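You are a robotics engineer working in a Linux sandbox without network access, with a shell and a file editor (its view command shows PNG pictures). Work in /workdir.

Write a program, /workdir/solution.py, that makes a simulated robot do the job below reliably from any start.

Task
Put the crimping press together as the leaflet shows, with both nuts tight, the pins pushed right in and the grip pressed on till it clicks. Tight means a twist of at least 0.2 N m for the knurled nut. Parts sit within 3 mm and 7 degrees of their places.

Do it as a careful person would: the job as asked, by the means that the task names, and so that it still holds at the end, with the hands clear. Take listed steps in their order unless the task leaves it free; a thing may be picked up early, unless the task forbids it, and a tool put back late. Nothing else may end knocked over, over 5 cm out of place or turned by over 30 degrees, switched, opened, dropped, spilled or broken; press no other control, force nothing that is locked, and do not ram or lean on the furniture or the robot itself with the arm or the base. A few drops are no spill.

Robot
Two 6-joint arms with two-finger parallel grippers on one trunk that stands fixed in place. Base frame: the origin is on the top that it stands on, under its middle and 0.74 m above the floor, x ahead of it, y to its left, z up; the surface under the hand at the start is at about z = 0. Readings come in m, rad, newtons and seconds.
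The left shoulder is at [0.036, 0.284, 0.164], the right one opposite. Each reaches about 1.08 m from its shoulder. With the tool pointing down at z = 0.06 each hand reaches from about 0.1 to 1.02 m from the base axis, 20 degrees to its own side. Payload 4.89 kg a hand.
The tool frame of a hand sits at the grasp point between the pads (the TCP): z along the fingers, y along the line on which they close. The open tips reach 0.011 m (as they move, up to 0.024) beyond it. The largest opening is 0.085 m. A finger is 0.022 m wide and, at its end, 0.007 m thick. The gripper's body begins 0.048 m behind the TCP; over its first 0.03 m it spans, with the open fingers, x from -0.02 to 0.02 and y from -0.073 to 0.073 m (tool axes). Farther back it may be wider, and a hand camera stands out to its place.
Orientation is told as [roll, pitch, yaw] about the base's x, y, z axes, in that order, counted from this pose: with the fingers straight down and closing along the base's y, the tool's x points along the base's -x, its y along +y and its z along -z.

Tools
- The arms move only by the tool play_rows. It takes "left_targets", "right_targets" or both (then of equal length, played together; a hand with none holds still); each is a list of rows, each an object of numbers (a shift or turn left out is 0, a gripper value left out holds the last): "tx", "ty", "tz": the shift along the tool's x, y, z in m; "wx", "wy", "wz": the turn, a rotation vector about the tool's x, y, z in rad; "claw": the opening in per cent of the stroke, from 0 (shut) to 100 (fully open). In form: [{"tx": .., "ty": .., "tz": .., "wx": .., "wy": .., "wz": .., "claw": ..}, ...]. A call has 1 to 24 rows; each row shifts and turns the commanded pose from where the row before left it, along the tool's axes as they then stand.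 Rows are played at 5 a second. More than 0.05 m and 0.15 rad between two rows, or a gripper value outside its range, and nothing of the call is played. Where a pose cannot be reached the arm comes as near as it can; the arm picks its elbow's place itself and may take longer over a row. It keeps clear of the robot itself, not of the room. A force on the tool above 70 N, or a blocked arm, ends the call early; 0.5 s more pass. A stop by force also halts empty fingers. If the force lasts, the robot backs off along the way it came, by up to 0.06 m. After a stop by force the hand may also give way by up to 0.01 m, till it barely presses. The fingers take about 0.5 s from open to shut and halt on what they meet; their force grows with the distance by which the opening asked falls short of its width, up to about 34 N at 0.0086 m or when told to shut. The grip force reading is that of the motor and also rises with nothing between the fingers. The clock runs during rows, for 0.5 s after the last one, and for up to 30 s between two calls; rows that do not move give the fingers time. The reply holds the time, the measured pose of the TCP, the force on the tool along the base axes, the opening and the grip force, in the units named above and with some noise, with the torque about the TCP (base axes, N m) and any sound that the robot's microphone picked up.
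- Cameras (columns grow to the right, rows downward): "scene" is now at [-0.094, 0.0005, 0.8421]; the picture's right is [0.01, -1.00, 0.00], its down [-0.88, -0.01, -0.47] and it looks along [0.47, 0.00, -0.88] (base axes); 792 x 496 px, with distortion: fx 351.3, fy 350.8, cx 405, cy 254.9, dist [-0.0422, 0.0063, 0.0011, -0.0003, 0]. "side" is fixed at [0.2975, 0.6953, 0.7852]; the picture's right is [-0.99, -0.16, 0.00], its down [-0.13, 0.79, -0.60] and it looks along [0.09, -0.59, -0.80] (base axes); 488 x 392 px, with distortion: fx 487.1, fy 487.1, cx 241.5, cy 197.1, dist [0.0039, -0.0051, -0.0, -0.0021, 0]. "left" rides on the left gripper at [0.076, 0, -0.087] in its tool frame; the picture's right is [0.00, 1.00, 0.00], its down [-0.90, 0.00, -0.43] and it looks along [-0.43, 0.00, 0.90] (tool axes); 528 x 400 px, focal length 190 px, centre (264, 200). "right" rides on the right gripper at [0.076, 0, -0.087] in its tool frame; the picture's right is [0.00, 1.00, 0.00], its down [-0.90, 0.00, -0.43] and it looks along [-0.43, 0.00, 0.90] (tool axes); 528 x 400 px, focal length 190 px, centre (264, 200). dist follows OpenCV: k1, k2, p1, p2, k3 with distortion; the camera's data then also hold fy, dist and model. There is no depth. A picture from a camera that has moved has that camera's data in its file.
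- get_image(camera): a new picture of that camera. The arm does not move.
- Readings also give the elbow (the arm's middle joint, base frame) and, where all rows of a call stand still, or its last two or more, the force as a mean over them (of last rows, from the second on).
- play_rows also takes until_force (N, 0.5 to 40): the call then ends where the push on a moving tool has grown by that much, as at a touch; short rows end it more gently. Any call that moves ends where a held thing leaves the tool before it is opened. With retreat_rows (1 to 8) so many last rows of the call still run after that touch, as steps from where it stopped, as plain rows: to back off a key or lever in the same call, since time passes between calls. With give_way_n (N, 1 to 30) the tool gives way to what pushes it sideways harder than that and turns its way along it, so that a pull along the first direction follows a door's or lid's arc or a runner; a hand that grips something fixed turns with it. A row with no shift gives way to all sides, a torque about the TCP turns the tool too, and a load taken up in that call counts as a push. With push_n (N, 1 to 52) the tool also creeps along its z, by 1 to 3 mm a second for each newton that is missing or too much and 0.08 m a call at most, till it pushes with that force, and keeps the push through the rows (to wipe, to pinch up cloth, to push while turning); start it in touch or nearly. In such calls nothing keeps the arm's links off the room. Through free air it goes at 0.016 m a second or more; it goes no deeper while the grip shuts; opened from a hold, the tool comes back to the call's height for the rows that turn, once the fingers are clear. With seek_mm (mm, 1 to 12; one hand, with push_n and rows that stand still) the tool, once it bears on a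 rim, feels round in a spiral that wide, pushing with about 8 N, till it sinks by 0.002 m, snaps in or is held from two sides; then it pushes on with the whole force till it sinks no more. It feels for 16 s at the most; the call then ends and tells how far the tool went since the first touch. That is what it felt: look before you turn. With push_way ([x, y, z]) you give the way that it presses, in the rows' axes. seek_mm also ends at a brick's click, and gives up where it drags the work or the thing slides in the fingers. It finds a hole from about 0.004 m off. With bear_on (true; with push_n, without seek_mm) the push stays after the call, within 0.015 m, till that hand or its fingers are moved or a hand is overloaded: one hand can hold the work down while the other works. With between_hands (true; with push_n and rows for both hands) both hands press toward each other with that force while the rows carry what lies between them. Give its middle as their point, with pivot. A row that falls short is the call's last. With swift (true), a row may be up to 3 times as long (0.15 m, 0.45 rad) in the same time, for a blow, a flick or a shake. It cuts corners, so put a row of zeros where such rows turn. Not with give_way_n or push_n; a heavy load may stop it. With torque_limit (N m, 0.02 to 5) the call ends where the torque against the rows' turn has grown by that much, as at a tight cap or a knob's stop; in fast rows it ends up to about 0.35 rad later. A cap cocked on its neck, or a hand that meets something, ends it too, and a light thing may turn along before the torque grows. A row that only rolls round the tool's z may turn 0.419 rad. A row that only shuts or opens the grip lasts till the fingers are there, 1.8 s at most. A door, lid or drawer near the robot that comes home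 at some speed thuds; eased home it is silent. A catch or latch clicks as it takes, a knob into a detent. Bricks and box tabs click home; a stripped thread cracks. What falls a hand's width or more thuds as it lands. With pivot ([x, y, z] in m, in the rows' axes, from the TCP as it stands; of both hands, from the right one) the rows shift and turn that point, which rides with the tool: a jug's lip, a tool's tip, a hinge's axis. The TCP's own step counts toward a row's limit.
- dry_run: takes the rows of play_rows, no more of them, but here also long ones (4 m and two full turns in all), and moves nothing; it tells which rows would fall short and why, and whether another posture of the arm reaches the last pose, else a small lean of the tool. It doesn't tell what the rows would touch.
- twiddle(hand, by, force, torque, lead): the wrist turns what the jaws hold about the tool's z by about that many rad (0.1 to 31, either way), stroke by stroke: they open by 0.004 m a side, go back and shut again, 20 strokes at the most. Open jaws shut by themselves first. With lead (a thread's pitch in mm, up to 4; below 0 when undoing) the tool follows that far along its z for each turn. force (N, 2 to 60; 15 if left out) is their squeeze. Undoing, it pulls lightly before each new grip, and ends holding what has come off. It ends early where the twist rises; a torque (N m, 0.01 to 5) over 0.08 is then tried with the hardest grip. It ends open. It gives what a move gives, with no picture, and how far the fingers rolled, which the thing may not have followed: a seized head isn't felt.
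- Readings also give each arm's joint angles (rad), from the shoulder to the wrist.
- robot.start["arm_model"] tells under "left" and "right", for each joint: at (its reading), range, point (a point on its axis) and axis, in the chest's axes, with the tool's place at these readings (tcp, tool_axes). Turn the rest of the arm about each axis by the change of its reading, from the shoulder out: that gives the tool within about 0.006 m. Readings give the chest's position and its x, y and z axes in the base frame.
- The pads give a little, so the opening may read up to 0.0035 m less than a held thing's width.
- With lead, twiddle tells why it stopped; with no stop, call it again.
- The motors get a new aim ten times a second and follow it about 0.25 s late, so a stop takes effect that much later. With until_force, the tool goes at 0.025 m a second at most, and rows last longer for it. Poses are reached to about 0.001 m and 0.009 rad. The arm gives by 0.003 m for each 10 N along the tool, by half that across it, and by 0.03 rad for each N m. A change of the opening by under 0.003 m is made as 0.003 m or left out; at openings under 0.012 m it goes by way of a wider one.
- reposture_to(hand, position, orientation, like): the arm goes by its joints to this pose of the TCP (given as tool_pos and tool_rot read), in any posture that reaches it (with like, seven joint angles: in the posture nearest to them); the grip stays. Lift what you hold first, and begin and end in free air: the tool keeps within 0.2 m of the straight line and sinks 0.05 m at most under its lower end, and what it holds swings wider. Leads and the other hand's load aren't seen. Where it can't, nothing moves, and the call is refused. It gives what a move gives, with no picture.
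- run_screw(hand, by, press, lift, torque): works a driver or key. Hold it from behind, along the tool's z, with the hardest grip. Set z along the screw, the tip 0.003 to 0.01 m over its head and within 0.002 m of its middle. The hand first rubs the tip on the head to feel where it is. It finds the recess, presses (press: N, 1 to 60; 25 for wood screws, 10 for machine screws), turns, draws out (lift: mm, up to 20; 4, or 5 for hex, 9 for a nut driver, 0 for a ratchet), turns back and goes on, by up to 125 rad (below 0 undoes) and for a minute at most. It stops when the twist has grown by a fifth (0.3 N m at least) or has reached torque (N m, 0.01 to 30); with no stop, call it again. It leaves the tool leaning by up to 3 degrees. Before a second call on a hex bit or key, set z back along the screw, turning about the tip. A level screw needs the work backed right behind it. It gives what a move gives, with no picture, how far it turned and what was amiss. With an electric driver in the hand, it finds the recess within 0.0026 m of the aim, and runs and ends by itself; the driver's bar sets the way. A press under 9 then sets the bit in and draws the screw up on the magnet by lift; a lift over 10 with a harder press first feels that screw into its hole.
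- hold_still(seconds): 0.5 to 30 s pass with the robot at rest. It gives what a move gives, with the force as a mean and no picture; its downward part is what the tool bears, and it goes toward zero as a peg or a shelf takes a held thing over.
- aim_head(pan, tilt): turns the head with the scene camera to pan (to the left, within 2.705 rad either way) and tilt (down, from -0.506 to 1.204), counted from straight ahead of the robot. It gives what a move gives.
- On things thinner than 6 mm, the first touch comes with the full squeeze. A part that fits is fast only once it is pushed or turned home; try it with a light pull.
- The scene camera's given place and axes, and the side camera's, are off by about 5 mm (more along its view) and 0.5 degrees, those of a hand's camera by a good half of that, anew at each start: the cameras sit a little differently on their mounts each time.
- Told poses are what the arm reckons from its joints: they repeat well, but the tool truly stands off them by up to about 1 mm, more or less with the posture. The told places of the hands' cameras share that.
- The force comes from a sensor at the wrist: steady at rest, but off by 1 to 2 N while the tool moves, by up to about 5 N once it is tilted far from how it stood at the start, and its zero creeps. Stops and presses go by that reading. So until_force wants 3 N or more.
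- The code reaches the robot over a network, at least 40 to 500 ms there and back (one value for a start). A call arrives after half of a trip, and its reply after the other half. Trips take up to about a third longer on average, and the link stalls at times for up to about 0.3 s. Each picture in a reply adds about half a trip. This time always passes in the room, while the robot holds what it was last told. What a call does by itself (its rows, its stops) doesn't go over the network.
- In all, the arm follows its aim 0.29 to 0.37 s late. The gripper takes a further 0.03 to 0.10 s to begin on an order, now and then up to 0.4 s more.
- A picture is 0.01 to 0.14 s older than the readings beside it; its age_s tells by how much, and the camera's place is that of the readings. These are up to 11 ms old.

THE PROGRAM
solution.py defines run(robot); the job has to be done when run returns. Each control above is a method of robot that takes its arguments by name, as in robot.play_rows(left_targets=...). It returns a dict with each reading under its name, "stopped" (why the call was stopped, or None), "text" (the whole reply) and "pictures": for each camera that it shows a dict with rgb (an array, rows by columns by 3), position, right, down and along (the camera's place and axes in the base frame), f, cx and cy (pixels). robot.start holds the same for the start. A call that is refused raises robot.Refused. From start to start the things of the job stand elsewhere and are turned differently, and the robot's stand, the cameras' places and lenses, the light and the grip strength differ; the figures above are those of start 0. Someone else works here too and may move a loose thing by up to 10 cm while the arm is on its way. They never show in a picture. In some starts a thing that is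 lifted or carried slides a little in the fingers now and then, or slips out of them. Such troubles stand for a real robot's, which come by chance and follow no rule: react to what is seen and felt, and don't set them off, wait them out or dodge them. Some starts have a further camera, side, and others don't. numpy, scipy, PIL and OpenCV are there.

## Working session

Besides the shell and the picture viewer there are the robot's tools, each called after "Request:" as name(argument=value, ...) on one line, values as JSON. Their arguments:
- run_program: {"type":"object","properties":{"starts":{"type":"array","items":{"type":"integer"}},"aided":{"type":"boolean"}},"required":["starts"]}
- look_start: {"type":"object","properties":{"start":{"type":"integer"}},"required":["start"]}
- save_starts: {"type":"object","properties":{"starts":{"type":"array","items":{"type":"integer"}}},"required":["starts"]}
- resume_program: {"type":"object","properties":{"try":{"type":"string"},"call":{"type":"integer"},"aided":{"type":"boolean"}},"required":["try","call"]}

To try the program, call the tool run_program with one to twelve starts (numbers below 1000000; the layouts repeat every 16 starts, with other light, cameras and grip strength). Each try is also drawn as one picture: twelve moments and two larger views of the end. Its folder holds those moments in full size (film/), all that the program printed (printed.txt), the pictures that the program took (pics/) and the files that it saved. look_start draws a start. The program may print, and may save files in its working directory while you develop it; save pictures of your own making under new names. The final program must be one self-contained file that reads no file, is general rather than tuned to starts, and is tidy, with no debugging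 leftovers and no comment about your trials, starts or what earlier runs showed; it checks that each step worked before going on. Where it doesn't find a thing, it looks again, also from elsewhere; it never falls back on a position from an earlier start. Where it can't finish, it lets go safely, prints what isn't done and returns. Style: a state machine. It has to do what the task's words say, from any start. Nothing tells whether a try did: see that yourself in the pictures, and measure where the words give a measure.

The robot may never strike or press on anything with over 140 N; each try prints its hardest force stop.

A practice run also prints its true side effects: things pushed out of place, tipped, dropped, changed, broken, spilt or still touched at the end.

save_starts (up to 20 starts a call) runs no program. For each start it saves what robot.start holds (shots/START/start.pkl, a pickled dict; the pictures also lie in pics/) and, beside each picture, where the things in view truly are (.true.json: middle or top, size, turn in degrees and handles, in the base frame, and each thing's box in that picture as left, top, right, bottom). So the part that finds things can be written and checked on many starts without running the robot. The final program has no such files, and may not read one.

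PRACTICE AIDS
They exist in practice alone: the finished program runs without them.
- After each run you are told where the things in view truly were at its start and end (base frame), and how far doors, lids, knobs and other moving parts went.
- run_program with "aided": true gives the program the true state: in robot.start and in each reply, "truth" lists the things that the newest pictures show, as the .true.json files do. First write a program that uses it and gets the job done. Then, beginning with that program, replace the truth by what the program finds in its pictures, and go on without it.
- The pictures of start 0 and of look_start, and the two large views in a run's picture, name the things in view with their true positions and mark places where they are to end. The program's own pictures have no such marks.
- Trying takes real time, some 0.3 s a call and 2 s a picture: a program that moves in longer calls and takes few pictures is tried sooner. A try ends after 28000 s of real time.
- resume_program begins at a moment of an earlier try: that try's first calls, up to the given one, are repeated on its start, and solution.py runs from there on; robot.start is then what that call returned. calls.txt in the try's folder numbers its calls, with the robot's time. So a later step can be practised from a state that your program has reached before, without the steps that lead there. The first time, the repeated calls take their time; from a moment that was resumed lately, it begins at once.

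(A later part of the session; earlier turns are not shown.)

Request:
run_program(starts=[34,35,36,37,40,42,43,44,46,47,48,57])

```text
start 34: the program ran to its end; ended at 917 s after 446 calls; force stops 0; side effects: none; picture: runs/020_start34/film.png
truly, at the start (base frame, m): anvil die middle [0.423, 0.214, 0.02], turned 101.0 degrees; die pin middle [0.463, 0.115, 0.057], turned -90.0 degrees; spring seat middle [0.203, 0.08, 0.011], turned -19.0 degrees; return spring middle [0.308, -0.201, 0.029], turned 129.0 degrees; guide bush middle [0.388, -0.073, 0.019], turned -88.0 degrees; spring seat middle [0.242, 0.179, 0.015], turned -24.0 degrees; return spring middle [0.336, 0.145, 0.029], turned -136.0 degrees; guide bush middle [0.404, 0.035, 0.019], turned -148.0 degrees; ram plate middle [0.34, 0.292, 0.017], turned -82.0 degrees; crimping punch middle [0.512, 0.228, 0.025], turned 136.0 degrees; press head middle [0.45, -0.065, 0.029], turned -90.0 degrees; cam lever middle [0.435, -0.297, 0.047], turned -90.0 degrees; pivot pin middle [0.35, -0.24, 0.025], turned -90.0 degrees; knurled nut middle [0.23, -0.104, 0.017], turned -41.0 degrees; knurled nut middle [0.283, -0.276, 0.017], turned 134.0 degrees; lever grip middle [0.335, -0.33, 0.03], turned -90.0 degrees
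truly, at the end (base frame, m): anvil die middle [0.32, -0.065, 0.044], turned 90.0 degrees; die pin middle [0.294, -0.065, 0.035], turned -74.0 degrees; spring seat middle [0.32, 0.011, 0.039], turned 14.0 degrees; return spring middle [0.32, -0.14, 0.065], turned 110.0 degrees; guide bush middle [0.32, -0.141, 0.094], turned -103.0 degrees; spring seat middle [0.32, -0.141, 0.039], turned 14.0 degrees; return spring middle [0.32, 0.012, 0.065], turned -108.0 degrees; guide bush middle [0.32, 0.011, 0.094], turned -115.0 degrees; ram plate middle [0.32, -0.065, 0.097], turned -90.0 degrees; crimping punch middle [0.319, -0.065, 0.089], turned 149.0 degrees; press head middle [0.32, -0.064, 0.145], turned -90.0 degrees; cam lever middle [0.32, -0.11, 0.173], turned -95.0 degrees; pivot pin middle [0.314, -0.064, 0.152], turned -90.0 degrees; knurled nut middle [0.32, 0.011, 0.146], turned -93.0 degrees; knurled nut middle [0.32, -0.141, 0.146], turned 99.0 degrees; lever grip middle [0.321, -0.173, 0.195], turned -5.0 degrees
8 134 0.4 0.42 <[-0.57  0.44  0.14] [ 9 10  0]>
  [410 855s] advance 39 left 39.24 <[ 0.06  0.42 -0.18] [ 1  4 -4]> [-1.   0.9  0.8] [-0.14 -0.18  0.08]
  [411 857s] advance 32 left 35.04 <[-0.01 -0.08  0.02] [-4 -4  4]> [-1.5  1.1  0.5] [-0.07 -0.17  0.07]
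  [412 858s] advance 32 left 32.14 <[-0.04  0.    0.1 ] [-2 -4  4]> [-1.2  0.4  0.6] [-0.06 -0.2   0.04]
  [413 859s] advance 4.0 left 25.94 <[-0.14 -0.2   0.39] [-2 -4  4]> [-0.5  1.5  0.3] [-0.07 -0.11  0.1 ]
  [414 861s] advance 4.0 left 5.14 <[ 0.03  0.21 -0.07] [-5 -3  1]> [-2.3  4.5  0.8] [-0.07 -0.16  0.15]
  [415 863s] advance -5.8 left 0.74 <[ 0.09  0.01 -0.25] [-4 -1  3]> [-2.4  1.5  0.8] [-0.09 -0.14  0.06]
  [418 866s] frame 0.29 [ 0.18 -0.09  0.05] [-0.66 -0.02  2.3 ]
  [418 866s] check [52.16  0.5   0.42] [52.16  0.5   0.42]
the pivot pin is in
  [418 866s] == grip  right cost 10.1 hold 1.0 lean 30->41 short 0.0 [ 336. -330.   31.]
  [420 872s] refit 1 92 0.84 [ 0.06  0.03 -0.09] 0.0 True
  [423 877s] grip 26.8 25.6 <[ 0.14  0.12 -0.46] [-3  3 -1]> [-0.5  0.5  1.6] 33.6
  [426 883s] frame 0.3 [-0.42  0.16  0.56] [-0.04 -2.16  0.56]
  [426 883s] in hand 124 134 0.87 0.81 drift 3.0 <[-6.25  0.14  1.07] [  2 220   0]>
  [428 886s] advance 24 left 24.03 <[0.31 0.19 0.18] [-5 -2  2]> [-0.8  0.2  1.5] [-0.18 -0.12 -0.07]
  [429 888s] advance 17 left 18.6 <[-0.4  -0.62 -0.23] [ 5 -5  2]> [-1.1  0.3  1.5] [-0.14 -0.12 -0.08]
  [430 889s] advance 17 left 18.42 <[-0.43 -0.39 -0.25] [3 4 2]> [-2.2 -3.3  4. ] [-0.14 -0.09 -0.02]
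  [431 890s] advance 7 left 7.12 <[-0.18 -0.66 -0.11] [6 2 2]> [-0.9  0.1  1.9] [-0.08 -0.1  -0.05]
  [432 892s] advance -2.4 left 2.07 <[-0.5  -0.26 -0.29] [5 2 1]> [-1.  -0.9  2.6] [-0.12 -0.11 -0.06]
  [435 896s] frame 0.33 [-0.39  0.11  0.28] [ 0.03 -1.92  0.82]
  [435 896s] check [88.33  0.78  0.12] [83.66  0.74 -2.67]
  [438 905s] press <[-0.92 -0.6  -0.78] [1 9 4]> [-0.8 -3.   2.4] stopped in row 20 (right hand): the force on the tool changed by as much as was asked; the commanded pose now lies on the row's line, as far along as the tool got heard: snap
  [441 907s] frame 0.28 [0.01 0.98 0.34] [ 0.   -0.22  0.65]
  [441 907s] check [0. 0. 0.] [ 0.  0. -3.]
  [445 914s] frame 0.28 [0.01 0.98 0.34] [ 0.   -0.22  0.65]
  [445 914s] frame 0.27 [-0.21  0.75  0.37] [ 0.12 -0.59  1.26]
  [445 914s] frame 0.27 [0.06 0.36 0.27] [-0.5  -0.21  0.34]
  [445 914s] check [266.96   0.85   0.46] [266.96   0.85   0.46]
the grip is in
the press is assembled
clock 917.3 real 1839 cpu 120

start 35: the program ran to its end; ended at 832 s after 413 calls; force stops 0; side effects: none; picture: runs/020_start35/film.png
truly, at the start (base frame, m): anvil die middle [0.22, 0.08, 0.02], turned 57.0 degrees; die pin middle [0.463, 0.115, 0.057], turned -90.0 degrees; spring seat middle [0.279, 0.079, 0.015], turned 138.0 degrees; return spring middle [0.512, 0.247, 0.02], turned 101.0 degrees; guide bush middle [0.429, 0.081, 0.019], turned -69.0 degrees; spring seat middle [0.214, 0.252, 0.015], turned -122.0 degrees; return spring middle [0.23, -0.037, 0.029], turned -46.0 degrees; guide bush middle [0.393, -0.074, 0.019], turned -122.0 degrees; ram plate middle [0.348, 0.321, 0.016], turned -23.0 degrees; crimping punch middle [0.324, 0.184, 0.034], turned 134.0 degrees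; thrust cap middle [0.285, -0.342, 0.025], turned 146.0 degrees; press head middle [0.482, -0.166, 0.029], turned 89.0 degrees; cam lever middle [0.435, -0.297, 0.047], turned -90.0 degrees; pivot pin middle [0.35, -0.24, 0.025], turned -90.0 degrees; knurled nut middle [0.23, -0.104, 0.017], turned -102.0 degrees; knurled nut middle [0.249, -0.267, 0.017], turned -100.0 degrees
truly, at the end (base frame, m): anvil die middle [0.32, -0.065, 0.044], turned 90.0 degrees; die pin middle [0.295, -0.064, 0.035], turned -61.0 degrees; spring seat middle [0.32, 0.012, 0.039], turned 164.0 degrees; return spring middle [0.32, -0.141, 0.065], turned 104.0 degrees; guide bush middle [0.32, -0.14, 0.094], turned -70.0 degrees; spring seat middle [0.32, -0.14, 0.039], turned -72.0 degrees; return spring middle [0.321, 0.011, 0.065], turned -74.0 degrees; guide bush middle [0.32, 0.012, 0.094], turned -137.0 degrees; ram plate middle [0.321, -0.065, 0.097], turned -90.0 degrees; crimping punch middle [0.321, -0.065, 0.089], turned 165.0 degrees; thrust cap middle [0.321, -0.065, 0.124], turned 146.0 degrees; press head middle [0.32, -0.065, 0.145], turned -90.0 degrees; cam lever middle [0.321, -0.111, 0.173], turned -89.0 degrees; pivot pin middle [0.315, -0.064, 0.152], turned -90.0 degrees; knurled nut middle [0.32, 0.011, 0.146], turned -152.0 degrees; knurled nut middle [0.32, -0.141, 0.146], turned -143.0 degrees
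  0.9  -1.09] [ 12 -31 -13]>
  [374 759s] frame 0.3 [ 0.78 -0.23 -0.41] [-0.21 -0.44 -0.21]
  [374 759s] witness 105 106 0.3 0.31 <[ 0.13  0.9  -0.06] [16 -3 -3]>
  [377 767s] advance 39 left 39.05 <[ 0.04  0.62 -0.11] [ 0 -1  5]> [-1.5  0.5 -0.5] [-0.06 -0.16 -0.01]
  [378 769s] advance 32 left 34.85 <[-0.   -0.58 -0.01] [ 3 -1 -4]> [-1.5  1.  -0.9] [-0.12 -0.14  0.02]
  [379 770s] advance 32 left 31.95 <[-0.  -0.2  0. ] [ 3 -1 -4]> [-1.   1.7 -0.6] [-0.16 -0.08  0.06]
  [380 771s] advance 4.0 left 26.05 <[ 0.03 -0.01 -0.08] [ 4 -2 -6]> [-1.3  2.4 -0.5] [-0.17 -0.18  0.06]
  [381 773s] advance 4.0 left 3.65 <[-0.01  0.29  0.03] [ 2 -1 -6]> [-2.4  3.5 -0.1] [-0.11 -0.17  0.05]
  [382 775s] advance -5.8 left 0.25 <[-0.11  0.39  0.32] [ 3 -1 -4]> [-2.4  2.5 -0.6] [-0.14 -0.19  0.04]
  [385 778s] frame 0.32 [0.51 0.06 0.15] [-1.3  -0.07  4.27]
  [385 778s] check [50.51  0.48  0.5 ] [50.51  0.48  0.5 ]
the pivot pin is in
  [385 778s] == grip  right cost 4.9 hold 0.0 lean 8->10 short 0.0 [ 346. -314.   21.]
  [387 785s] refit 1 136 0.84 [-0.4   0.07 -0.22] 0.1 True
  [390 790s] grip 17.6 18 <[0.1  0.89 0.15] [ 1  1 -5]> [-0.7 -0.4 -0.2] 34.5
  [394 800s] frame 0.25 [0.32 0.92 0.38] [-0.01  0.26 -0.58]
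  [394 800s] in hand 173 173 0.78 0.77 drift 0.3 <[0.28 0.   0.52] [-3  3  0]>
  [396 803s] advance 24 left 24.51 <[-0.08 -0.04 -0.43] [ 1  0 -2]> [-1.1 -0.9 -0.3] [ 0.11 -0.19  0.03]
  [397 805s] advance 17 left 16.52 <[0.03 0.27 0.17] [-1  0 -2]> [-0.9 -0.3  0.3] [ 0.06 -0.15  0.02]
  [398 806s] advance 7 left 6.68 <[ 0.06 -0.41  0.32] [ 1  0 -2]> [-1.  -1.   0.9] [ 0.16 -0.17  0.01]
  [399 808s] advance -2.4 left 1.21 <[ 0.03 -0.31  0.14] [ 1  0 -2]> [-1.2 -1.8  1.3] [ 0.08 -0.2   0.04]
  [402 811s] frame 0.31 [0.56 0.61 0.15] [ 0.02 -0.37  1.49]
  [402 811s] check [141.66   0.84   0.87] [140.13   0.83   1.4 ]
  [405 819s] press <[ 0.14 -0.26 -0.09] [0 6 6]> [-1.1 -3.9  3.7] stopped in row 18 (right hand): the force on the tool changed by as much as was asked; the commanded pose now lies on the row's line, as far along as the tool got heard: snap
  [408 822s] frame 0.3 [0.24 0.65 0.23] [ 0.    0.01 -0.02]
  [408 822s] check [0. 0. 0.] [ 0.  0. -3.]
  [412 829s] frame 0.3 [0.24 0.65 0.23] [ 0.    0.01 -0.02]
  [412 829s] frame 0.39 [0.13 0.93 0.46] [ 0.07  0.6  -1.24]
  [412 829s] frame 0.32 [ 0.26 -0.05  0.37] [ 1.68 -0.06 -1.2 ]
  [412 829s] check [255.47   0.78   0.45] [255.47   0.78   0.45]
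the grip is in
the press is assembled
clock 832.2 real 1632 cpu 92

start 36: the program ran to its end; ended at 974 s after 425 calls; force stops 0; side effects: none; picture: runs/020_start36/film.png
truly, at the start (base frame, m): anvil die middle [0.202, 0.155, 0.02], turned 71.0 degrees; die pin middle [0.413, 0.115, 0.057], turned -90.0 degrees; spring seat middle [0.449, 0.206, 0.015], turned 158.0 degrees; return spring middle [0.484, 0.262, 0.011], turned 87.0 degrees; guide bush middle [0.351, -0.123, 0.019], turned 146.0 degrees; spring seat middle [0.389, 0.248, 0.015], turned 18.0 degrees; return spring middle [0.186, 0.253, 0.029], turned 0.0 degrees; guide bush middle [0.409, 0.081, 0.019], turned 66.0 degrees; ram plate middle [0.31, 0.339, 0.015], turned 109.0 degrees; crimping punch middle [0.263, 0.102, 0.034], turned 58.0 degrees; thrust cap middle [0.261, -0.418, 0.025], turned -103.0 degrees; press head middle [0.4, -0.065, 0.029], turned -90.0 degrees; cam lever middle [0.385, -0.297, 0.047], turned -90.0 degrees; pivot pin middle [0.3, -0.24, 0.025], turned -90.0 degrees; knurled nut middle [0.238, -0.216, 0.017], turned -176.0 degrees; knurled nut middle [0.205, -0.28, 0.017], turned -90.0 degrees
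truly, at the end (base frame, m): anvil die middle [0.271, -0.065, 0.044], turned 90.0 degrees; die pin middle [0.244, -0.065, 0.035], turned -58.0 degrees; spring seat middle [0.27, 0.011, 0.039], turned 143.0 degrees; return spring middle [0.271, -0.142, 0.065], turned 168.0 degrees; guide bush middle [0.271, 0.011, 0.094], turned 102.0 degrees; spring seat middle [0.27, -0.141, 0.039], turned 33.0 degrees; return spring middle [0.27, 0.011, 0.065], turned 66.0 degrees; guide bush middle [0.27, -0.141, 0.094], turned 156.0 degrees; ram plate middle [0.27, -0.066, 0.097], turned 90.0 degrees; crimping punch middle [0.27, -0.066, 0.089], turned 94.0 degrees; thrust cap middle [0.271, -0.065, 0.124], turned -118.0 degrees; press head middle [0.271, -0.065, 0.145], turned -90.0 degrees; cam lever middle [0.271, -0.111, 0.173], turned -91.0 degrees; pivot pin middle [0.265, -0.065, 0.152], turned -89.0 degrees; knurled nut middle [0.27, 0.011, 0.146], turned 134.0 degrees; knurled nut middle [0.27, -0.141, 0.146], turned -154.0 degrees
36] 23.2 False
  [384 886s] grip 18.0 18 <[ 0.28  0.37 -0.11] [-2  6  1]> [ 1.  -0.1  0.9] 34.3
  [387 894s] frame 0.29 [ 0.73 -0.45  0.35] [-0.33 -0.02  0.69]
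  [387 894s] in hand 111 121 0.48 0.53 drift 0.9 <[ 0.09 -0.91 -0.03] [-14 -16   7]>
  [389 900s] frame 0.33 [ 1.47 -0.58 -0.48] [1.05 1.85 0.87]
  [389 900s] witness 129 143 0.38 0.42 <[ 0.74 -0.89  0.44] [-13  -4   9]>
  [392 909s] advance 39 left 39.27 <[ 0.09  0.37 -0.25] [-2  2  5]> [-1.  -0.7  0.3] [ 0.11 -0.17 -0.03]
  [393 910s] advance 32 left 31.57 <[ 0.03 -0.53 -0.06] [ 2 -6 -3]> [-1.1 -0.6  1.5] [ 0.14 -0.18 -0.02]
  [394 913s] advance 4.0 left 3.47 <[-0.23 -0.14  0.61] [ 2 -6 -3]> [-1.1 -1.   1. ] [ 0.14 -0.18 -0.06]
  [395 915s] advance -5.8 left 0.07 <[-0.26  0.06  0.7 ] [ 2 -1 -3]> [-2.  -0.5  1.3] [ 0.1  -0.18 -0.04]
  [398 919s] frame 0.32 [ 0.77 -0.27  0.21] [-1.52 -0.09  5.46]
  [398 919s] check [46.94  0.53 -0.18] [46.3   0.52 -0.34]
the pivot pin is in
  [398 919s] == grip  right cost 4.6 hold 0.0 lean 8->10 short 0.0 [ 317. -376.   22.]
  [400 925s] refit 1 125 0.79 [ 0.71  0.8  -0.29] 1.4 True
  [403 931s] grip 17.7 18 <[-0.1  -0.42  0.27] [5 2 2]> [ 0.5 -0.1  1.1] 35.0
  [406 937s] frame 0.37 [0.89 1.06 0.42] [ 0.01 -0.07  0.19]
  [406 937s] in hand 187 189 0.86 0.86 drift 0.7 <[0.13 0.03 0.82] [ 0  6 -1]>
  [408 941s] advance 24 left 24.26 <[0.01 0.29 0.08] [ 1 -3  1]> [ 0.7 -0.4 -0.5] [0.05 0.09 0.  ]
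  [409 943s] advance 17 left 16.81 <[-0.09 -0.   -0.5 ] [1 6 1]> [ 0.5 -0.4 -0.6] [0.06 0.06 0.01]
  [410 944s] advance 7 left 6.62 <[-0.05  0.2  -0.29] [1 6 1]> [ 0.8  0.1 -1. ] [-0.01  0.1  -0.01]
  [411 946s] advance -2.4 left 1.68 <[-0.03  0.   -0.19] [1 7 1]> [ 0.3 -2.5 -0.1] [0.13 0.07 0.  ]
  [414 950s] frame 0.36 [0.9  0.96 0.2 ] [-0.01  0.14 -0.59]
  [414 950s] check [150.14   0.89   1.39] [150.01   0.89   1.84]
  [417 959s] press <[-0.18 -0.34 -0.62] [ 6  5 -2]> [-0.3 -3.1  0. ] stopped in row 18 (right hand): the force on the tool changed by as much as was asked; the commanded pose now lies on the row's line, as far along as the tool got heard: snap
  [420 962s] frame 0.32 [0.49 1.72 0.61] [-0.01  0.41 -1.15]
  [420 962s] check [0. 0. 0.] [ 0.  0. -3.]
  [424 970s] frame 0.32 [0.49 1.72 0.61] [-0.01  0.41 -1.15]
  [424 970s] frame 0.33 [0.81 1.76 0.74] [-0.18  0.79 -1.68]
  [424 970s] frame 0.38 [ 0.16 -0.54 -0.08] [ 0.7   0.21 -0.56]
  [424 970s] check [266.75   0.84   1.11] [266.7    0.84   1.3 ]
the grip is in
the press is assembled
clock 974.0 real 1855 cpu 97

start 37: the program ran to its end; ended at 1049 s after 445 calls; force stops 0; side effects: none; picture: runs/020_start37/film.png
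truly, at the start (base frame, m): anvil die middle [0.275, 0.205, 0.02], turned -179.0 degrees; die pin middle [0.463, 0.215, 0.057], turned -90.0 degrees; spring seat middle [0.211, 0.008, 0.015], turned 168.0 degrees; return spring middle [0.235, 0.055, 0.029], turned 1.0 degrees; guide bush middle [0.491, 0.168, 0.019], turned 37.0 degrees; spring seat middle [0.423, 0.3, 0.015], turned 160.0 degrees; return spring middle [0.228, 0.135, 0.029], turned 123.0 degrees; guide bush middle [0.389, 0.18, 0.019], turned 42.0 degrees; ram plate middle [0.3, 0.403, 0.017], turned -49.0 degrees; crimping punch middle [0.199, 0.251, 0.025], turned 69.0 degrees; thrust cap middle [0.27, -0.272, 0.025], turned 25.0 degrees; press head middle [0.45, 0.035, 0.029], turned -90.0 degrees; cam lever middle [0.435, -0.197, 0.047], turned -90.0 degrees; pivot pin middle [0.35, -0.14, 0.025], turned -90.0 degrees; knurled nut middle [0.309, -0.097, 0.017], turned 107.0 degrees; knurled nut middle [0.245, -0.17, 0.017], turned 145.0 degrees
truly, at the end (base frame, m): anvil die middle [0.32, 0.035, 0.044], turned -90.0 degrees; die pin middle [0.295, 0.034, 0.035], turned -77.0 degrees; spring seat middle [0.32, 0.111, 0.039], turned -168.0 degrees; return spring middle [0.32, -0.04, 0.065], turned 40.0 degrees; guide bush middle [0.32, -0.041, 0.094], turned 63.0 degrees; spring seat middle [0.32, -0.041, 0.039], turned 171.0 degrees; return spring middle [0.32, 0.11, 0.065], turned 147.0 degrees; guide bush middle [0.32, 0.111, 0.094], turned 55.0 degrees; ram plate middle [0.32, 0.035, 0.097], turned -90.0 degrees; crimping punch middle [0.32, 0.034, 0.089], turned 125.0 degrees; thrust cap middle [0.32, 0.035, 0.124], turned -5.0 degrees; press head middle [0.32, 0.035, 0.145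], turned -90.0 degrees; cam lever middle [0.321, -0.012, 0.173], turned -95.0 degrees; pivot pin middle [0.315, 0.035, 0.152], turned -89.0 degrees; knurled nut middle [0.32, 0.111, 0.146], turned 164.0 degrees; knurled nut middle [0.32, -0.041, 0.146], turned 92.0 degrees
0.21  0.12 -0.66] [-1  2 -1]> [-0.1  0.3  0.4] 32.1
  [407 964s] frame 0.28 [ 0.51 -0.51  0.34] [-0.9  -0.04  1.33]
  [407 964s] in hand 108 120 0.54 0.58 drift 1.8 <[ 1.32  0.32 -1.14] [  6 -51   1]>
  [409 970s] frame 0.3 [ 0.42 -0.56  0.41] [-0.16 -0.26 -0.24]
  [409 970s] witness 105 135 0.36 0.45 <[ 2.25  0.3  -0.05] [  7 -30   2]>
  [412 980s] advance 39 left 38.75 <[-0.14 -0.8   0.64] [-4  1  5]> [-0.6  0.5 -0.5] [-0.07 -0.05  0.02]
  [413 982s] advance 32 left 32.35 <[ 0.01 -0.01 -0.05] [-1  3 -1]> [-1.3 -1.1 -0.6] [-0.12 -0.06 -0.07]
  [414 984s] advance 4.0 left 4.25 <[-0.07  0.17  0.33] [-1  3 -1]> [-1.4 -1.5  0. ] [-0.16 -0.05 -0.08]
  [415 986s] advance -5.8 left -0.05 <[-0.17  0.36  0.82] [-1  3 -3]> [-2.   0.  -0.1] [-0.08 -0.05 -0.03]
  [418 990s] frame 0.33 [ 0.6  -0.75  0.23] [ 0.13 -0.   -0.34]
  [418 990s] check [52.38  0.5   0.19] [52.38  0.5   0.19]
the pivot pin is in
  [418 990s] == grip  right cost 4.7 hold 0.6 lean 8->10 short 0.0 [ 387. -232.   20.]
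  [420 997s] refit 1 119 0.74 [ 0.38  0.35 -0.33] 1.9 True
  [423 1003s] grip 18.0 18 <[-0.37 -0.49 -0.67] [-1  2 -5]> [-0.4  0.4  0. ] 31.8
  [426 1009s] frame 0.29 [0.52 0.15 0.05] [ 0.02 -0.41  1.07]
  [426 1009s] in hand 182 186 0.84 0.84 drift 0.4 <[0.7  0.17 0.95] [ 5  7 -5]>
  [428 1014s] advance 24 left 23.92 <[ 0.08 -0.1   0.44] [ 0 -6  0]> [-0.2  1.  -0.2] [-0.12 -0.03 -0.01]
  [429 1015s] advance 17 left 16.89 <[-0.07 -0.01 -0.4 ] [1 3 1]> [-0.3  0.7 -0.5] [-0.1  -0.04 -0.01]
  [430 1017s] advance 7 left 6.51 <[-0.04 -0.21 -0.25] [1 3 1]> [-0.2  0.9 -0.4] [-0.11 -0.03 -0.01]
  [431 1020s] advance -2.4 left 1.19 <[-0.05 -0.32 -0.27] [1 4 1]> [-0.2 -1.1  0.4] [-0.12 -0.01 -0.01]
  [434 1024s] frame 0.32 [0.65 0.08 0.01] [-0.05  0.63 -2.75]
  [434 1024s] check [145.51   0.86   1.13] [146.27   0.86   1.67]
  [437 1033s] press <[-0.06 -0.47 -0.61] [-4  8  0]> [-0.3 -0.8  0.8] stopped in row 18 (right hand): the force on the tool changed by as much as was asked; the commanded pose now lies on the row's line, as far along as the tool got heard: snap
  [440 1036s] frame 0.32 [ 0.2  -0.3  -0.11] [ 0.   -0.08  0.21]
  [440 1036s] check [0. 0. 0.] [ 0.  0. -3.]
  [444 1045s] frame 0.32 [ 0.2  -0.3  -0.11] [ 0.   -0.08  0.21]
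  [444 1045s] frame 0.32 [ 0.54 -0.18 -0.14] [ 0.05 -0.24  0.52]
  [444 1045s] frame 0.3 [ 0.24 -0.66 -0.04] [ 0.81  0.3  -0.65]
  [444 1045s] check [272.31   0.84   0.65] [272.31   0.84   0.65]
the grip is in
the press is assembled
clock 1049.2 real 1937 cpu 102

start 40: the program ran to its end; ended at 957 s after 425 calls; force stops 0; side effects: none; picture: runs/020_start40/film.png
truly, at the start (base frame, m): anvil die middle [0.211, 0.277, 0.02], turned 130.0 degrees; die pin middle [0.463, 0.115, 0.057], turned -90.0 degrees; spring seat middle [0.282, 0.168, 0.015], turned -114.0 degrees; return spring middle [0.178, -0.169, 0.011], turned -91.0 degrees; guide bush middle [0.404, 0.158, 0.019], turned -153.0 degrees; spring seat middle [0.213, 0.168, 0.015], turned -81.0 degrees; return spring middle [0.315, 0.096, 0.029], turned 113.0 degrees; guide bush middle [0.401, -0.054, 0.019], turned -4.0 degrees; ram plate middle [0.357, 0.299, 0.017], turned -56.0 degrees; crimping punch middle [0.511, 0.266, 0.025], turned 12.0 degrees; thrust cap middle [0.259, -0.438, 0.025], turned -4.0 degrees; press head middle [0.45, -0.065, 0.029], turned -90.0 degrees; cam lever middle [0.435, -0.297, 0.047], turned -90.0 degrees; pivot pin middle [0.35, -0.24, 0.025], turned -90.0 degrees; knurled nut middle [0.228, -0.235, 0.017], turned -169.0 degrees; knurled nut middle [0.291, -0.286, 0.017], turned -26.0 degrees
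truly, at the end (base frame, m): anvil die middle [0.32, -0.065, 0.044], turned -90.0 degrees; die pin middle [0.294, -0.065, 0.035], turned -72.0 degrees; spring seat middle [0.32, 0.011, 0.039], turned -87.0 degrees; return spring middle [0.32, -0.141, 0.065], turned 133.0 degrees; guide bush middle [0.32, -0.141, 0.094], turned -130.0 degrees; spring seat middle [0.32, -0.14, 0.039], turned -50.0 degrees; return spring middle [0.32, 0.012, 0.065], turned 147.0 degrees; guide bush middle [0.32, 0.011, 0.094], turned -32.0 degrees; ram plate middle [0.32, -0.065, 0.097], turned -90.0 degrees; crimping punch middle [0.32, -0.065, 0.089], turned 31.0 degrees; thrust cap middle [0.32, -0.064, 0.124], turned -6.0 degrees; press head middle [0.32, -0.064, 0.145], turned -90.0 degrees; cam lever middle [0.32, -0.11, 0.173], turned -90.0 degrees; pivot pin middle [0.314, -0.064, 0.152], turned -90.0 degrees; knurled nut middle [0.32, 0.011, 0.146], turned 150.0 degrees; knurled nut middle [0.32, -0.141, 0.146], turned -62.0 degrees
 in
  [379 854s] == pivot pin  right cost 3.3 hold 0.5 lean 0->0 short 0.0 [ 350. -241.   24.]
  [383 864s] refit 2 160 0.44 [-3.73  0.43  2.82] 22.4 False
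  [387 875s] grip 17.9 18 <[0.58 0.07 0.49] [-2  5 -1]> [ 0.5 -0.5  0.7] 33.0
  [390 883s] frame 0.3 [0.39 0.32 0.18] [ 0.15 -0.02 -0.31]
  [390 883s] in hand 121 126 0.5 0.53 drift 0.7 <[ 0.08  0.63 -0.12] [ 10 -17  -5]>
  [392 889s] frame 0.34 [-0.04  0.04 -0.04] [-1.42 -2.63 -1.25]
  [392 889s] witness 147 149 0.42 0.43 <[0.43 0.65 0.22] [11 -4 -3]>
  [395 898s] advance 39 left 38.99 <[-0.17  0.17  0.47] [-4 -2  1]> [ 1.  -0.7 -1.1] [0.07 0.19 0.  ]
  [396 900s] advance 32 left 32.89 <[ 0.17  0.37 -0.46] [-2 -2  1]> [ 0.4 -0.5 -0.6] [0.06 0.07 0.  ]
  [397 902s] advance 4.0 left 4.29 <[ 0.16  0.17 -0.43] [-4 -2  1]> [ 0.5 -0.5 -0.5] [0.15 0.06 0.  ]
  [398 904s] advance -5.8 left 0.29 <[ 0.09  0.17 -0.24] [-4 -2  1]> [ 0.1 -0.6 -0.6] [ 0.13  0.09 -0.02]
  [401 908s] frame 0.34 [0.45 0.61 0.12] [-0.24  0.01  0.86]
  [401 908s] check [59.15  0.55  0.65] [59.15  0.55  0.65]
the pivot pin is in
  [401 908s] == grip  right cost 4.7 hold 0.6 lean 14->0 short 0.0 [ 384. -319.   21.]
  [403 913s] refit 1 114 0.75 [ 0.74  0.76 -0.22] 0.8 True
  [406 919s] grip 17.5 18 <[0.28 0.13 0.03] [1 5 3]> [0.8 0.  0. ] 33.1
  [409 926s] frame 0.36 [-0.2   1.01 -0.83] [ 0.01 -0.66 -0.78]
  [409 926s] in hand 111 163 0.53 0.82 drift 3.7 <[0.72 0.05 2.43] [  5 -39   1]>
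  [411 930s] advance 24 left 24.05 <[-0.05  0.53  0.12] [-1 -5  5]> [-0.1 -1.4  1.1] [ 0.18 -0.02  0.03]
  [412 932s] advance 17 left 16.89 <[ 0.12  0.02 -0.33] [ 7  2 -4]> [ 1.  -3.5  1.5] [0.24 0.08 0.02]
  [413 933s] advance 7 left 16.79 <[ 0.13  0.12 -0.36] [ 7  4 -4]> [ 0.7 -0.9  0.5] [0.15 0.08 0.03]
  [414 934s] advance 7 left 6.92 <[ 0.03 -0.21 -0.07] [ 9  4 -4]> [ 0.9 -0.9  1.2] [0.11 0.13 0.01]
  [415 937s] advance -2.4 left 0.25 <[ 0.06  0.28 -0.15] [ 9 -1 -6]> [ 0.2 -2.1  1.4] [0.17 0.03 0.03]
  [418 941s] frame 0.3 [-0.15  1.11 -0.65] [0.02 0.56 0.97]
  [418 941s] check [128.81   0.86   2.56] [129.72   0.87   2.9 ]
  [421 950s] press <[-0.09  0.27  0.02] [-6 -9  9]> [ 0.2 -4.9  2. ] stopped in row 18 (right hand): the force on the tool changed by as much as was asked; the commanded pose now lies on the row's line, as far along as the tool got heard: snap
  [424 953s] frame 0.42 [ 0.17  0.58 -0.35] [0.03 1.06 1.75]
  [424 953s] check [151.66   0.86   0.77] [150.8    0.86   0.85]
the grip is in
the press is assembled
clock 957.1 real 1887 cpu 97

start 42: the program ran to its end; ended at 949 s after 437 calls; force stops 0; side effects: none; picture: runs/020_start42/film.png
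truly, at the start (base frame, m): anvil die middle [0.199, 0.094, 0.017], turned -90.0 degrees; die pin middle [0.463, 0.065, 0.057], turned -90.0 degrees; spring seat middle [0.288, 0.124, 0.015], turned -120.0 degrees; return spring middle [0.231, -0.136, 0.029], turned -108.0 degrees; guide bush middle [0.412, 0.063, 0.019], turned -40.0 degrees; spring seat middle [0.214, 0.224, 0.015], turned -21.0 degrees; return spring middle [0.282, 0.031, 0.029], turned 16.0 degrees; guide bush middle [0.438, 0.007, 0.019], turned -76.0 degrees; ram plate middle [0.331, 0.222, 0.017], turned 35.0 degrees; crimping punch middle [0.51, 0.199, 0.025], turned 96.0 degrees; thrust cap middle [0.281, -0.421, 0.025], turned 165.0 degrees; press head middle [0.45, -0.115, 0.029], turned -90.0 degrees; cam lever middle [0.435, -0.346, 0.047], turned -90.0 degrees; pivot pin middle [0.35, -0.29, 0.025], turned -90.0 degrees; knurled nut middle [0.22, -0.237, 0.017], turned -95.0 degrees; knurled nut middle [0.212, -0.323, 0.017], turned 117.0 degrees
truly, at the end (base frame, m): anvil die middle [0.32, -0.115, 0.044], turned -90.0 degrees; die pin middle [0.294, -0.115, 0.035], turned -66.0 degrees; spring seat middle [0.32, -0.039, 0.039], turned -100.0 degrees; return spring middle [0.321, -0.19, 0.065], turned -144.0 degrees; guide bush middle [0.32, -0.191, 0.094], turned -14.0 degrees; spring seat middle [0.32, -0.191, 0.039], turned -10.0 degrees; return spring middle [0.32, -0.039, 0.065], turned 56.0 degrees; guide bush middle [0.32, -0.039, 0.094], turned -16.0 degrees; ram plate middle [0.32, -0.115, 0.097], turned -90.0 degrees; crimping punch middle [0.32, -0.115, 0.089], turned 111.0 degrees; thrust cap middle [0.32, -0.115, 0.124], turned 153.0 degrees; press head middle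 [0.32, -0.114, 0.145], turned -91.0 degrees; cam lever middle [0.32, -0.161, 0.173], turned -95.0 degrees; pivot pin middle [0.314, -0.114, 0.152], turned -91.0 degrees; knurled nut middle [0.32, -0.039, 0.146], turned -165.0 degrees; knurled nut middle [0.32, -0.191, 0.146], turned 50.0 degrees
96 867s] grip 18.0 18 <[0.55 0.2  0.4 ] [3 4 2]> [-0.1  0.   0.1] 24.4
  [399 874s] frame 0.33 [0.4  0.12 0.2 ] [ 1.02 -0.04 -1.97]
  [399 874s] in hand 99 115 0.45 0.48 drift 0.4 <[-0.58 -0.31 -0.64] [-11 -21 -16]>
  [401 880s] frame 0.24 [-0.02  0.02 -0.01] [-0.04 -0.05 -0.06]
  [401 880s] witness 97 121 0.29 0.35 <[-0.9  -0.31 -0.57] [-11 -13 -16]>
  [404 888s] advance 39 left 38.59 <[ 0.05  0.04 -0.14] [ 1 -2  0]> [-0.5  0.6 -0.6] [-0.15 -0.09 -0.02]
  [405 890s] advance 32 left 32.09 <[-0.16 -0.35  0.44] [ 1 -2  0]> [-1.  1.  0.] [-0.15 -0.17  0.01]
  [406 892s] advance 4.0 left 4.59 <[-0.25 -0.12  0.65] [-1  3 -3]> [-3.   3.9 -0.6] [-0.18 -0.2   0.06]
  [407 894s] advance -5.8 left -0.61 <[-0.36 -0.11  0.93] [ 0  7 -1]> [-1.8  1.5 -0.2] [-0.15 -0.08  0.  ]
  [410 898s] frame 0.32 [ 0.3  -0.14  0.09] [ 0.67 -0.06 -2.48]
  [410 898s] check [59.41  0.56  0.44] [59.41  0.56  0.44]
the pivot pin is in
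  [410 898s] == grip  right cost 4.4 hold 0.0 lean 8->10 short 0.0 [ 395. -380.   21.]
  [412 903s] refit 1 120 0.74 [ 0.54  0.21 -0.29] 0.4 True
  [415 909s] grip 18.0 18 <[0.77 0.45 0.1 ] [ 0 -2  3]> [ 0.1  0.1 -0.1] 24.7
  [418 914s] frame 0.28 [0.19 1.02 0.45] [-0.03 -0.47  1.12]
  [418 914s] in hand 169 175 0.8 0.83 drift 0.7 <[-0.77 -0.01  0.46] [-6 25 -1]>
  [420 918s] advance 24 left 24.22 <[ 0.08 -0.32  0.45] [ 1 -2  0]> [-0.5 -0.4 -0.2] [ 0.01 -0.09  0.  ]
  [421 919s] advance 17 left 16.42 <[-0.06  0.46 -0.36] [ 2 -2  0]> [-0.2 -0.2  0. ] [-0.05 -0.06  0.  ]
  [422 921s] advance 7 left 6.78 <[-0.08  0.45 -0.47] [ 1 -2  0]> [-0.2 -0.1  0. ] [-0.05 -0.04 -0.01]
  [423 923s] advance -2.4 left 1.88 <[-0.08 -0.06 -0.44] [ 1 -2  0]> [-0.8 -1.9  1. ] [-0.01 -0.12  0.01]
  [426 926s] frame 0.3 [0.2  0.85 0.22] [ 0.05  0.77 -3.02]
  [426 926s] check [142.39   0.85   0.7 ] [140.06   0.83   1.25]
  [429 934s] press <[ 0.03 -0.18 -0.76] [-3  5  0]> [-0.6 -2.7  1.4] stopped in row 19 (right hand): the force on the tool changed by as much as was asked; the commanded pose now lies on the row's line, as far along as the tool got heard: snap
  [432 938s] frame 0.29 [-0.04  0.62  0.23] [ 0.01  0.31 -0.85]
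  [432 938s] check [0. 0. 0.] [ 0.  0. -3.]
  [436 945s] frame 0.29 [-0.04  0.62  0.23] [ 0.01  0.31 -0.85]
  [436 945s] frame 0.34 [0.37 0.45 0.25] [ 0.01  0.04 -0.1 ]
  [436 945s] frame 0.26 [ 0.04  0.56 -0.31] [ 0.55 -0.42 -0.78]
  [436 945s] check [268.96   0.87   0.75] [268.32   0.87   0.81]
the grip is in
the press is assembled
clock 948.7 real 1979 cpu 100

start 43: the program ran to its end; ended at 857 s after 414 calls; force stops 0; side effects: none; picture: runs/020_start43/film.png
truly, at the start (base frame, m): anvil die middle [0.211, 0.272, 0.02], turned -17.0 degrees; die pin middle [0.463, 0.115, 0.057], turned -90.0 degrees; spring seat middle [0.307, 0.073, 0.015], turned -169.0 degrees; return spring middle [0.234, -0.098, 0.029], turned 25.0 degrees; guide bush middle [0.495, -0.039, 0.019], turned -105.0 degrees; spring seat middle [0.411, 0.163, 0.015], turned -137.0 degrees; return spring middle [0.294, 0.141, 0.029], turned -89.0 degrees; guide bush middle [0.355, 0.139, 0.019], turned 26.0 degrees; ram plate middle [0.363, 0.291, 0.017], turned 141.0 degrees; crimping punch middle [0.231, 0.032, 0.034], turned 128.0 degrees; thrust cap middle [0.264, -0.393, 0.025], turned -14.0 degrees; press head middle [0.409, -0.089, 0.029], turned -96.0 degrees; cam lever middle [0.435, -0.297, 0.047], turned -90.0 degrees; pivot pin middle [0.35, -0.24, 0.025], turned -90.0 degrees; knurled nut middle [0.2, -0.265, 0.011], turned 118.0 degrees; knurled nut middle [0.255, -0.28, 0.017], turned -90.0 degrees
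truly, at the end (base frame, m): anvil die middle [0.32, -0.064, 0.044], turned 90.0 degrees; die pin middle [0.294, -0.065, 0.035], turned -72.0 degrees; spring seat middle [0.32, 0.011, 0.039], turned -134.0 degrees; return spring middle [0.321, -0.141, 0.065], turned 2.0 degrees; guide bush middle [0.32, -0.141, 0.094], turned -136.0 degrees; spring seat middle [0.321, -0.14, 0.039], turned -119.0 degrees; return spring middle [0.32, 0.011, 0.065], turned -69.0 degrees; guide bush middle [0.32, 0.011, 0.094], turned 51.0 degrees; ram plate middle [0.32, -0.065, 0.097], turned 90.0 degrees; crimping punch middle [0.32, -0.064, 0.089], turned 170.0 degrees; thrust cap middle [0.32, -0.064, 0.124], turned -29.0 degrees; press head middle [0.32, -0.064, 0.145], turned -90.0 degrees; cam lever middle [0.321, -0.11, 0.173], turned -93.0 degrees; pivot pin middle [0.314, -0.064, 0.152], turned -90.0 degrees; knurled nut middle [0.32, -0.14, 0.146], turned 85.0 degrees; knurled nut middle [0.32, 0.012, 0.146], turned -125.0 degrees
rift 1.7 <[-4.66 -0.17 -0.87] [-1 25  5]>
  [376 773s] frame 0.32 [ 0.21  0.02 -0.29] [-0.1  -0.19 -0.11]
  [376 773s] witness 110 111 0.34 0.34 <[-0.43 -0.02  0.28] [1 6 2]>
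  [379 780s] advance 39 left 38.62 <[-0.12  0.01  0.32] [2 3 4]> [ 0.7 -2.4 -0.5] [ 0.35  0.16 -0.11]
  [380 782s] advance 32 left 32.12 <[ 0.09  0.22 -0.25] [-3  3 -7]> [ 0.5 -1.8 -0.5] [ 0.27  0.12 -0.1 ]
  [381 784s] advance 4.0 left 3.72 <[-0.05  0.05  0.13] [-4  3 -6]> [ 0.4 -1.5 -0.7] [ 0.25  0.1  -0.08]
  [382 786s] advance -5.8 left 0.02 <[-0.12 -0.15  0.32] [-3  6 -7]> [ 0.  -1.8 -0.5] [ 0.3   0.11 -0.1 ]
  [385 790s] frame 0.36 [0.31 0.14 0.08] [-0.98  0.02  3.56]
  [385 790s] check [46.18  0.55  0.14] [46.18  0.55  0.14]
the pivot pin is in
  [385 790s] == grip  right cost 4.8 hold 0.6 lean 11->20 short 0.0 [ 322. -382.   21.]
  [387 795s] refit 1 123 0.79 [ 0.    0.58 -0.29] 0.9 True
  [390 800s] grip 17.7 18 <[-0.58 -0.27 -0.59] [ 4  1 -4]> [ 0.1 -1.   0.9] 33.0
  [393 807s] frame 0.3 [0.49 0.6  0.11] [ 0.01  0.13 -0.77]
  [393 807s] in hand 167 171 0.88 0.91 drift 0.3 <[0.93 0.17 0.72] [ 1 21 -5]>
  [395 810s] advance 24 left 24.54 <[ 0.    0.61 -0.14] [5 1 1]> [-0.5 -0.6  1.3] [ 0.17 -0.08 -0.02]
  [396 812s] advance 17 left 18.4 <[-0.   -0.29  0.07] [-4  4 -4]> [-0.6 -1.6  2. ] [ 0.23 -0.08 -0.01]
  [397 813s] advance 7 left 18.28 <[ 0.   -0.29 -0.18] [-4 -4 -4]> [-0.3 -1.4  2.1] [ 0.2  -0.03 -0.02]
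  [398 814s] advance 7 left 17.95 <[-0.   -0.1   0.31] [-4 -4 -4]> [-0.2 -0.6  1.2] [ 0.2  -0.04 -0.02]
  [399 831s] seek None left -0.09 <[ 0.01 -1.18 -8.9 ] [-26   9  -1]>
  [400 832s] advance -5.488373603000189 left 0.68 <[-0.   -0.1   0.81] [-3  4 -6]> [-0.6 -3.3  1.5] [ 0.08 -0.04 -0.02]
  [403 836s] frame 0.29 [0.65 1.43 0.04] [ 0.   -0.04  1.63]
  [403 836s] check [133.29   0.83   1.82] [136.85   0.85   2.26]
  [406 844s] press <[-0.88 -0.57 -0.7 ] [ 2 19  4]> [-0.7 -3.6  2.9] stopped in row 20 (right hand): the force on the tool changed by as much as was asked; the commanded pose now lies on the row's line, as far along as the tool got heard: snap
  [409 847s] frame 0.26 [-0.71  1.18  0.37] [ 0.    0.05 -0.16]
  [409 847s] check [0. 0. 0.] [ 0.  0. -3.]
  [413 853s] frame 0.26 [-0.71  1.18  0.37] [ 0.    0.05 -0.16]
  [413 853s] frame 0.36 [0.24 0.7  0.33] [-0.01 -0.07  0.17]
  [413 853s] frame 0.37 [0.32 0.68 0.44] [-1.49 -0.06  0.98]
  [413 853s] check [268.48   0.83   0.24] [269.15   0.84   0.31]
the grip is in
the press is assembled
clock 856.5 real 1720 cpu 91

start 44: the program ran to its end; ended at 1017 s after 441 calls; force stops 0; side effects: none; picture: runs/020_start44/film.png
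truly, at the start (base frame, m): anvil die middle [0.309, 0.144, 0.02], turned -29.0 degrees; die pin middle [0.463, 0.115, 0.057], turned -90.0 degrees; spring seat middle [0.198, 0.074, 0.006], turned 124.0 degrees; return spring middle [0.253, 0.227, 0.029], turned -178.0 degrees; guide bush middle [0.494, -0.117, 0.019], turned -163.0 degrees; spring seat middle [0.221, 0.276, 0.015], turned -90.0 degrees; return spring middle [0.228, -0.117, 0.029], turned 95.0 degrees; guide bush middle [0.411, 0.1, 0.019], turned -40.0 degrees; ram plate middle [0.395, 0.291, 0.017], turned 17.0 degrees; crimping punch middle [0.409, 0.195, 0.034], turned 156.0 degrees; thrust cap middle [0.223, -0.341, 0.025], turned -107.0 degrees; press head middle [0.42, -0.092, 0.029], turned 108.0 degrees; cam lever middle [0.435, -0.297, 0.047], turned -90.0 degrees; pivot pin middle [0.35, -0.24, 0.025], turned -90.0 degrees; knurled nut middle [0.283, -0.215, 0.017], turned 38.0 degrees; knurled nut middle [0.236, -0.289, 0.017], turned -25.0 degrees
truly, at the end (base frame, m): anvil die middle [0.32, -0.064, 0.044], turned -90.0 degrees; die pin middle [0.294, -0.065, 0.035], turned -73.0 degrees; spring seat middle [0.321, 0.011, 0.039], turned 125.0 degrees; return spring middle [0.32, -0.141, 0.065], turned -151.0 degrees; guide bush middle [0.32, -0.141, 0.094], turned 170.0 degrees; spring seat middle [0.32, -0.141, 0.039], turned -42.0 degrees; return spring middle [0.32, 0.011, 0.065], turned 71.0 degrees; guide bush middle [0.321, 0.011, 0.094], turned -10.0 degrees; ram plate middle [0.32, -0.065, 0.097], turned -90.0 degrees; crimping punch middle [0.32, -0.065, 0.089], turned 171.0 degrees; thrust cap middle [0.321, -0.064, 0.124], turned -150.0 degrees; press head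 middle [0.32, -0.064, 0.145], turned -91.0 degrees; cam lever middle [0.32, -0.11, 0.173], turned -94.0 degrees; pivot pin middle [0.314, -0.064, 0.152], turned -90.0 degrees; knurled nut middle [0.32, 0.011, 0.146], turned -4.0 degrees; knurled nut middle [0.32, -0.141, 0.146], turned -88.0 degrees
drift 1.1 <[-0.53  0.86  0.23] [16 -2  0]>
  [404 938s] frame 0.34 [ 0.51  0.03 -0.66] [-0.86 -1.59 -0.78]
  [404 938s] witness 139 139 0.38 0.4 <[0.16 0.86 0.6 ] [17  5  0]>
  [407 946s] advance 39 left 38.22 <[-0.21  0.28  0.57] [-5 -5  0]> [-0.9 -0.8  0.3] [ 0.11 -0.14 -0.06]
  [408 948s] advance 32 left 34.92 <[-0.    0.18  0.01] [4 6 1]> [-1.1 -0.4  0.2] [ 0.13 -0.05 -0.03]
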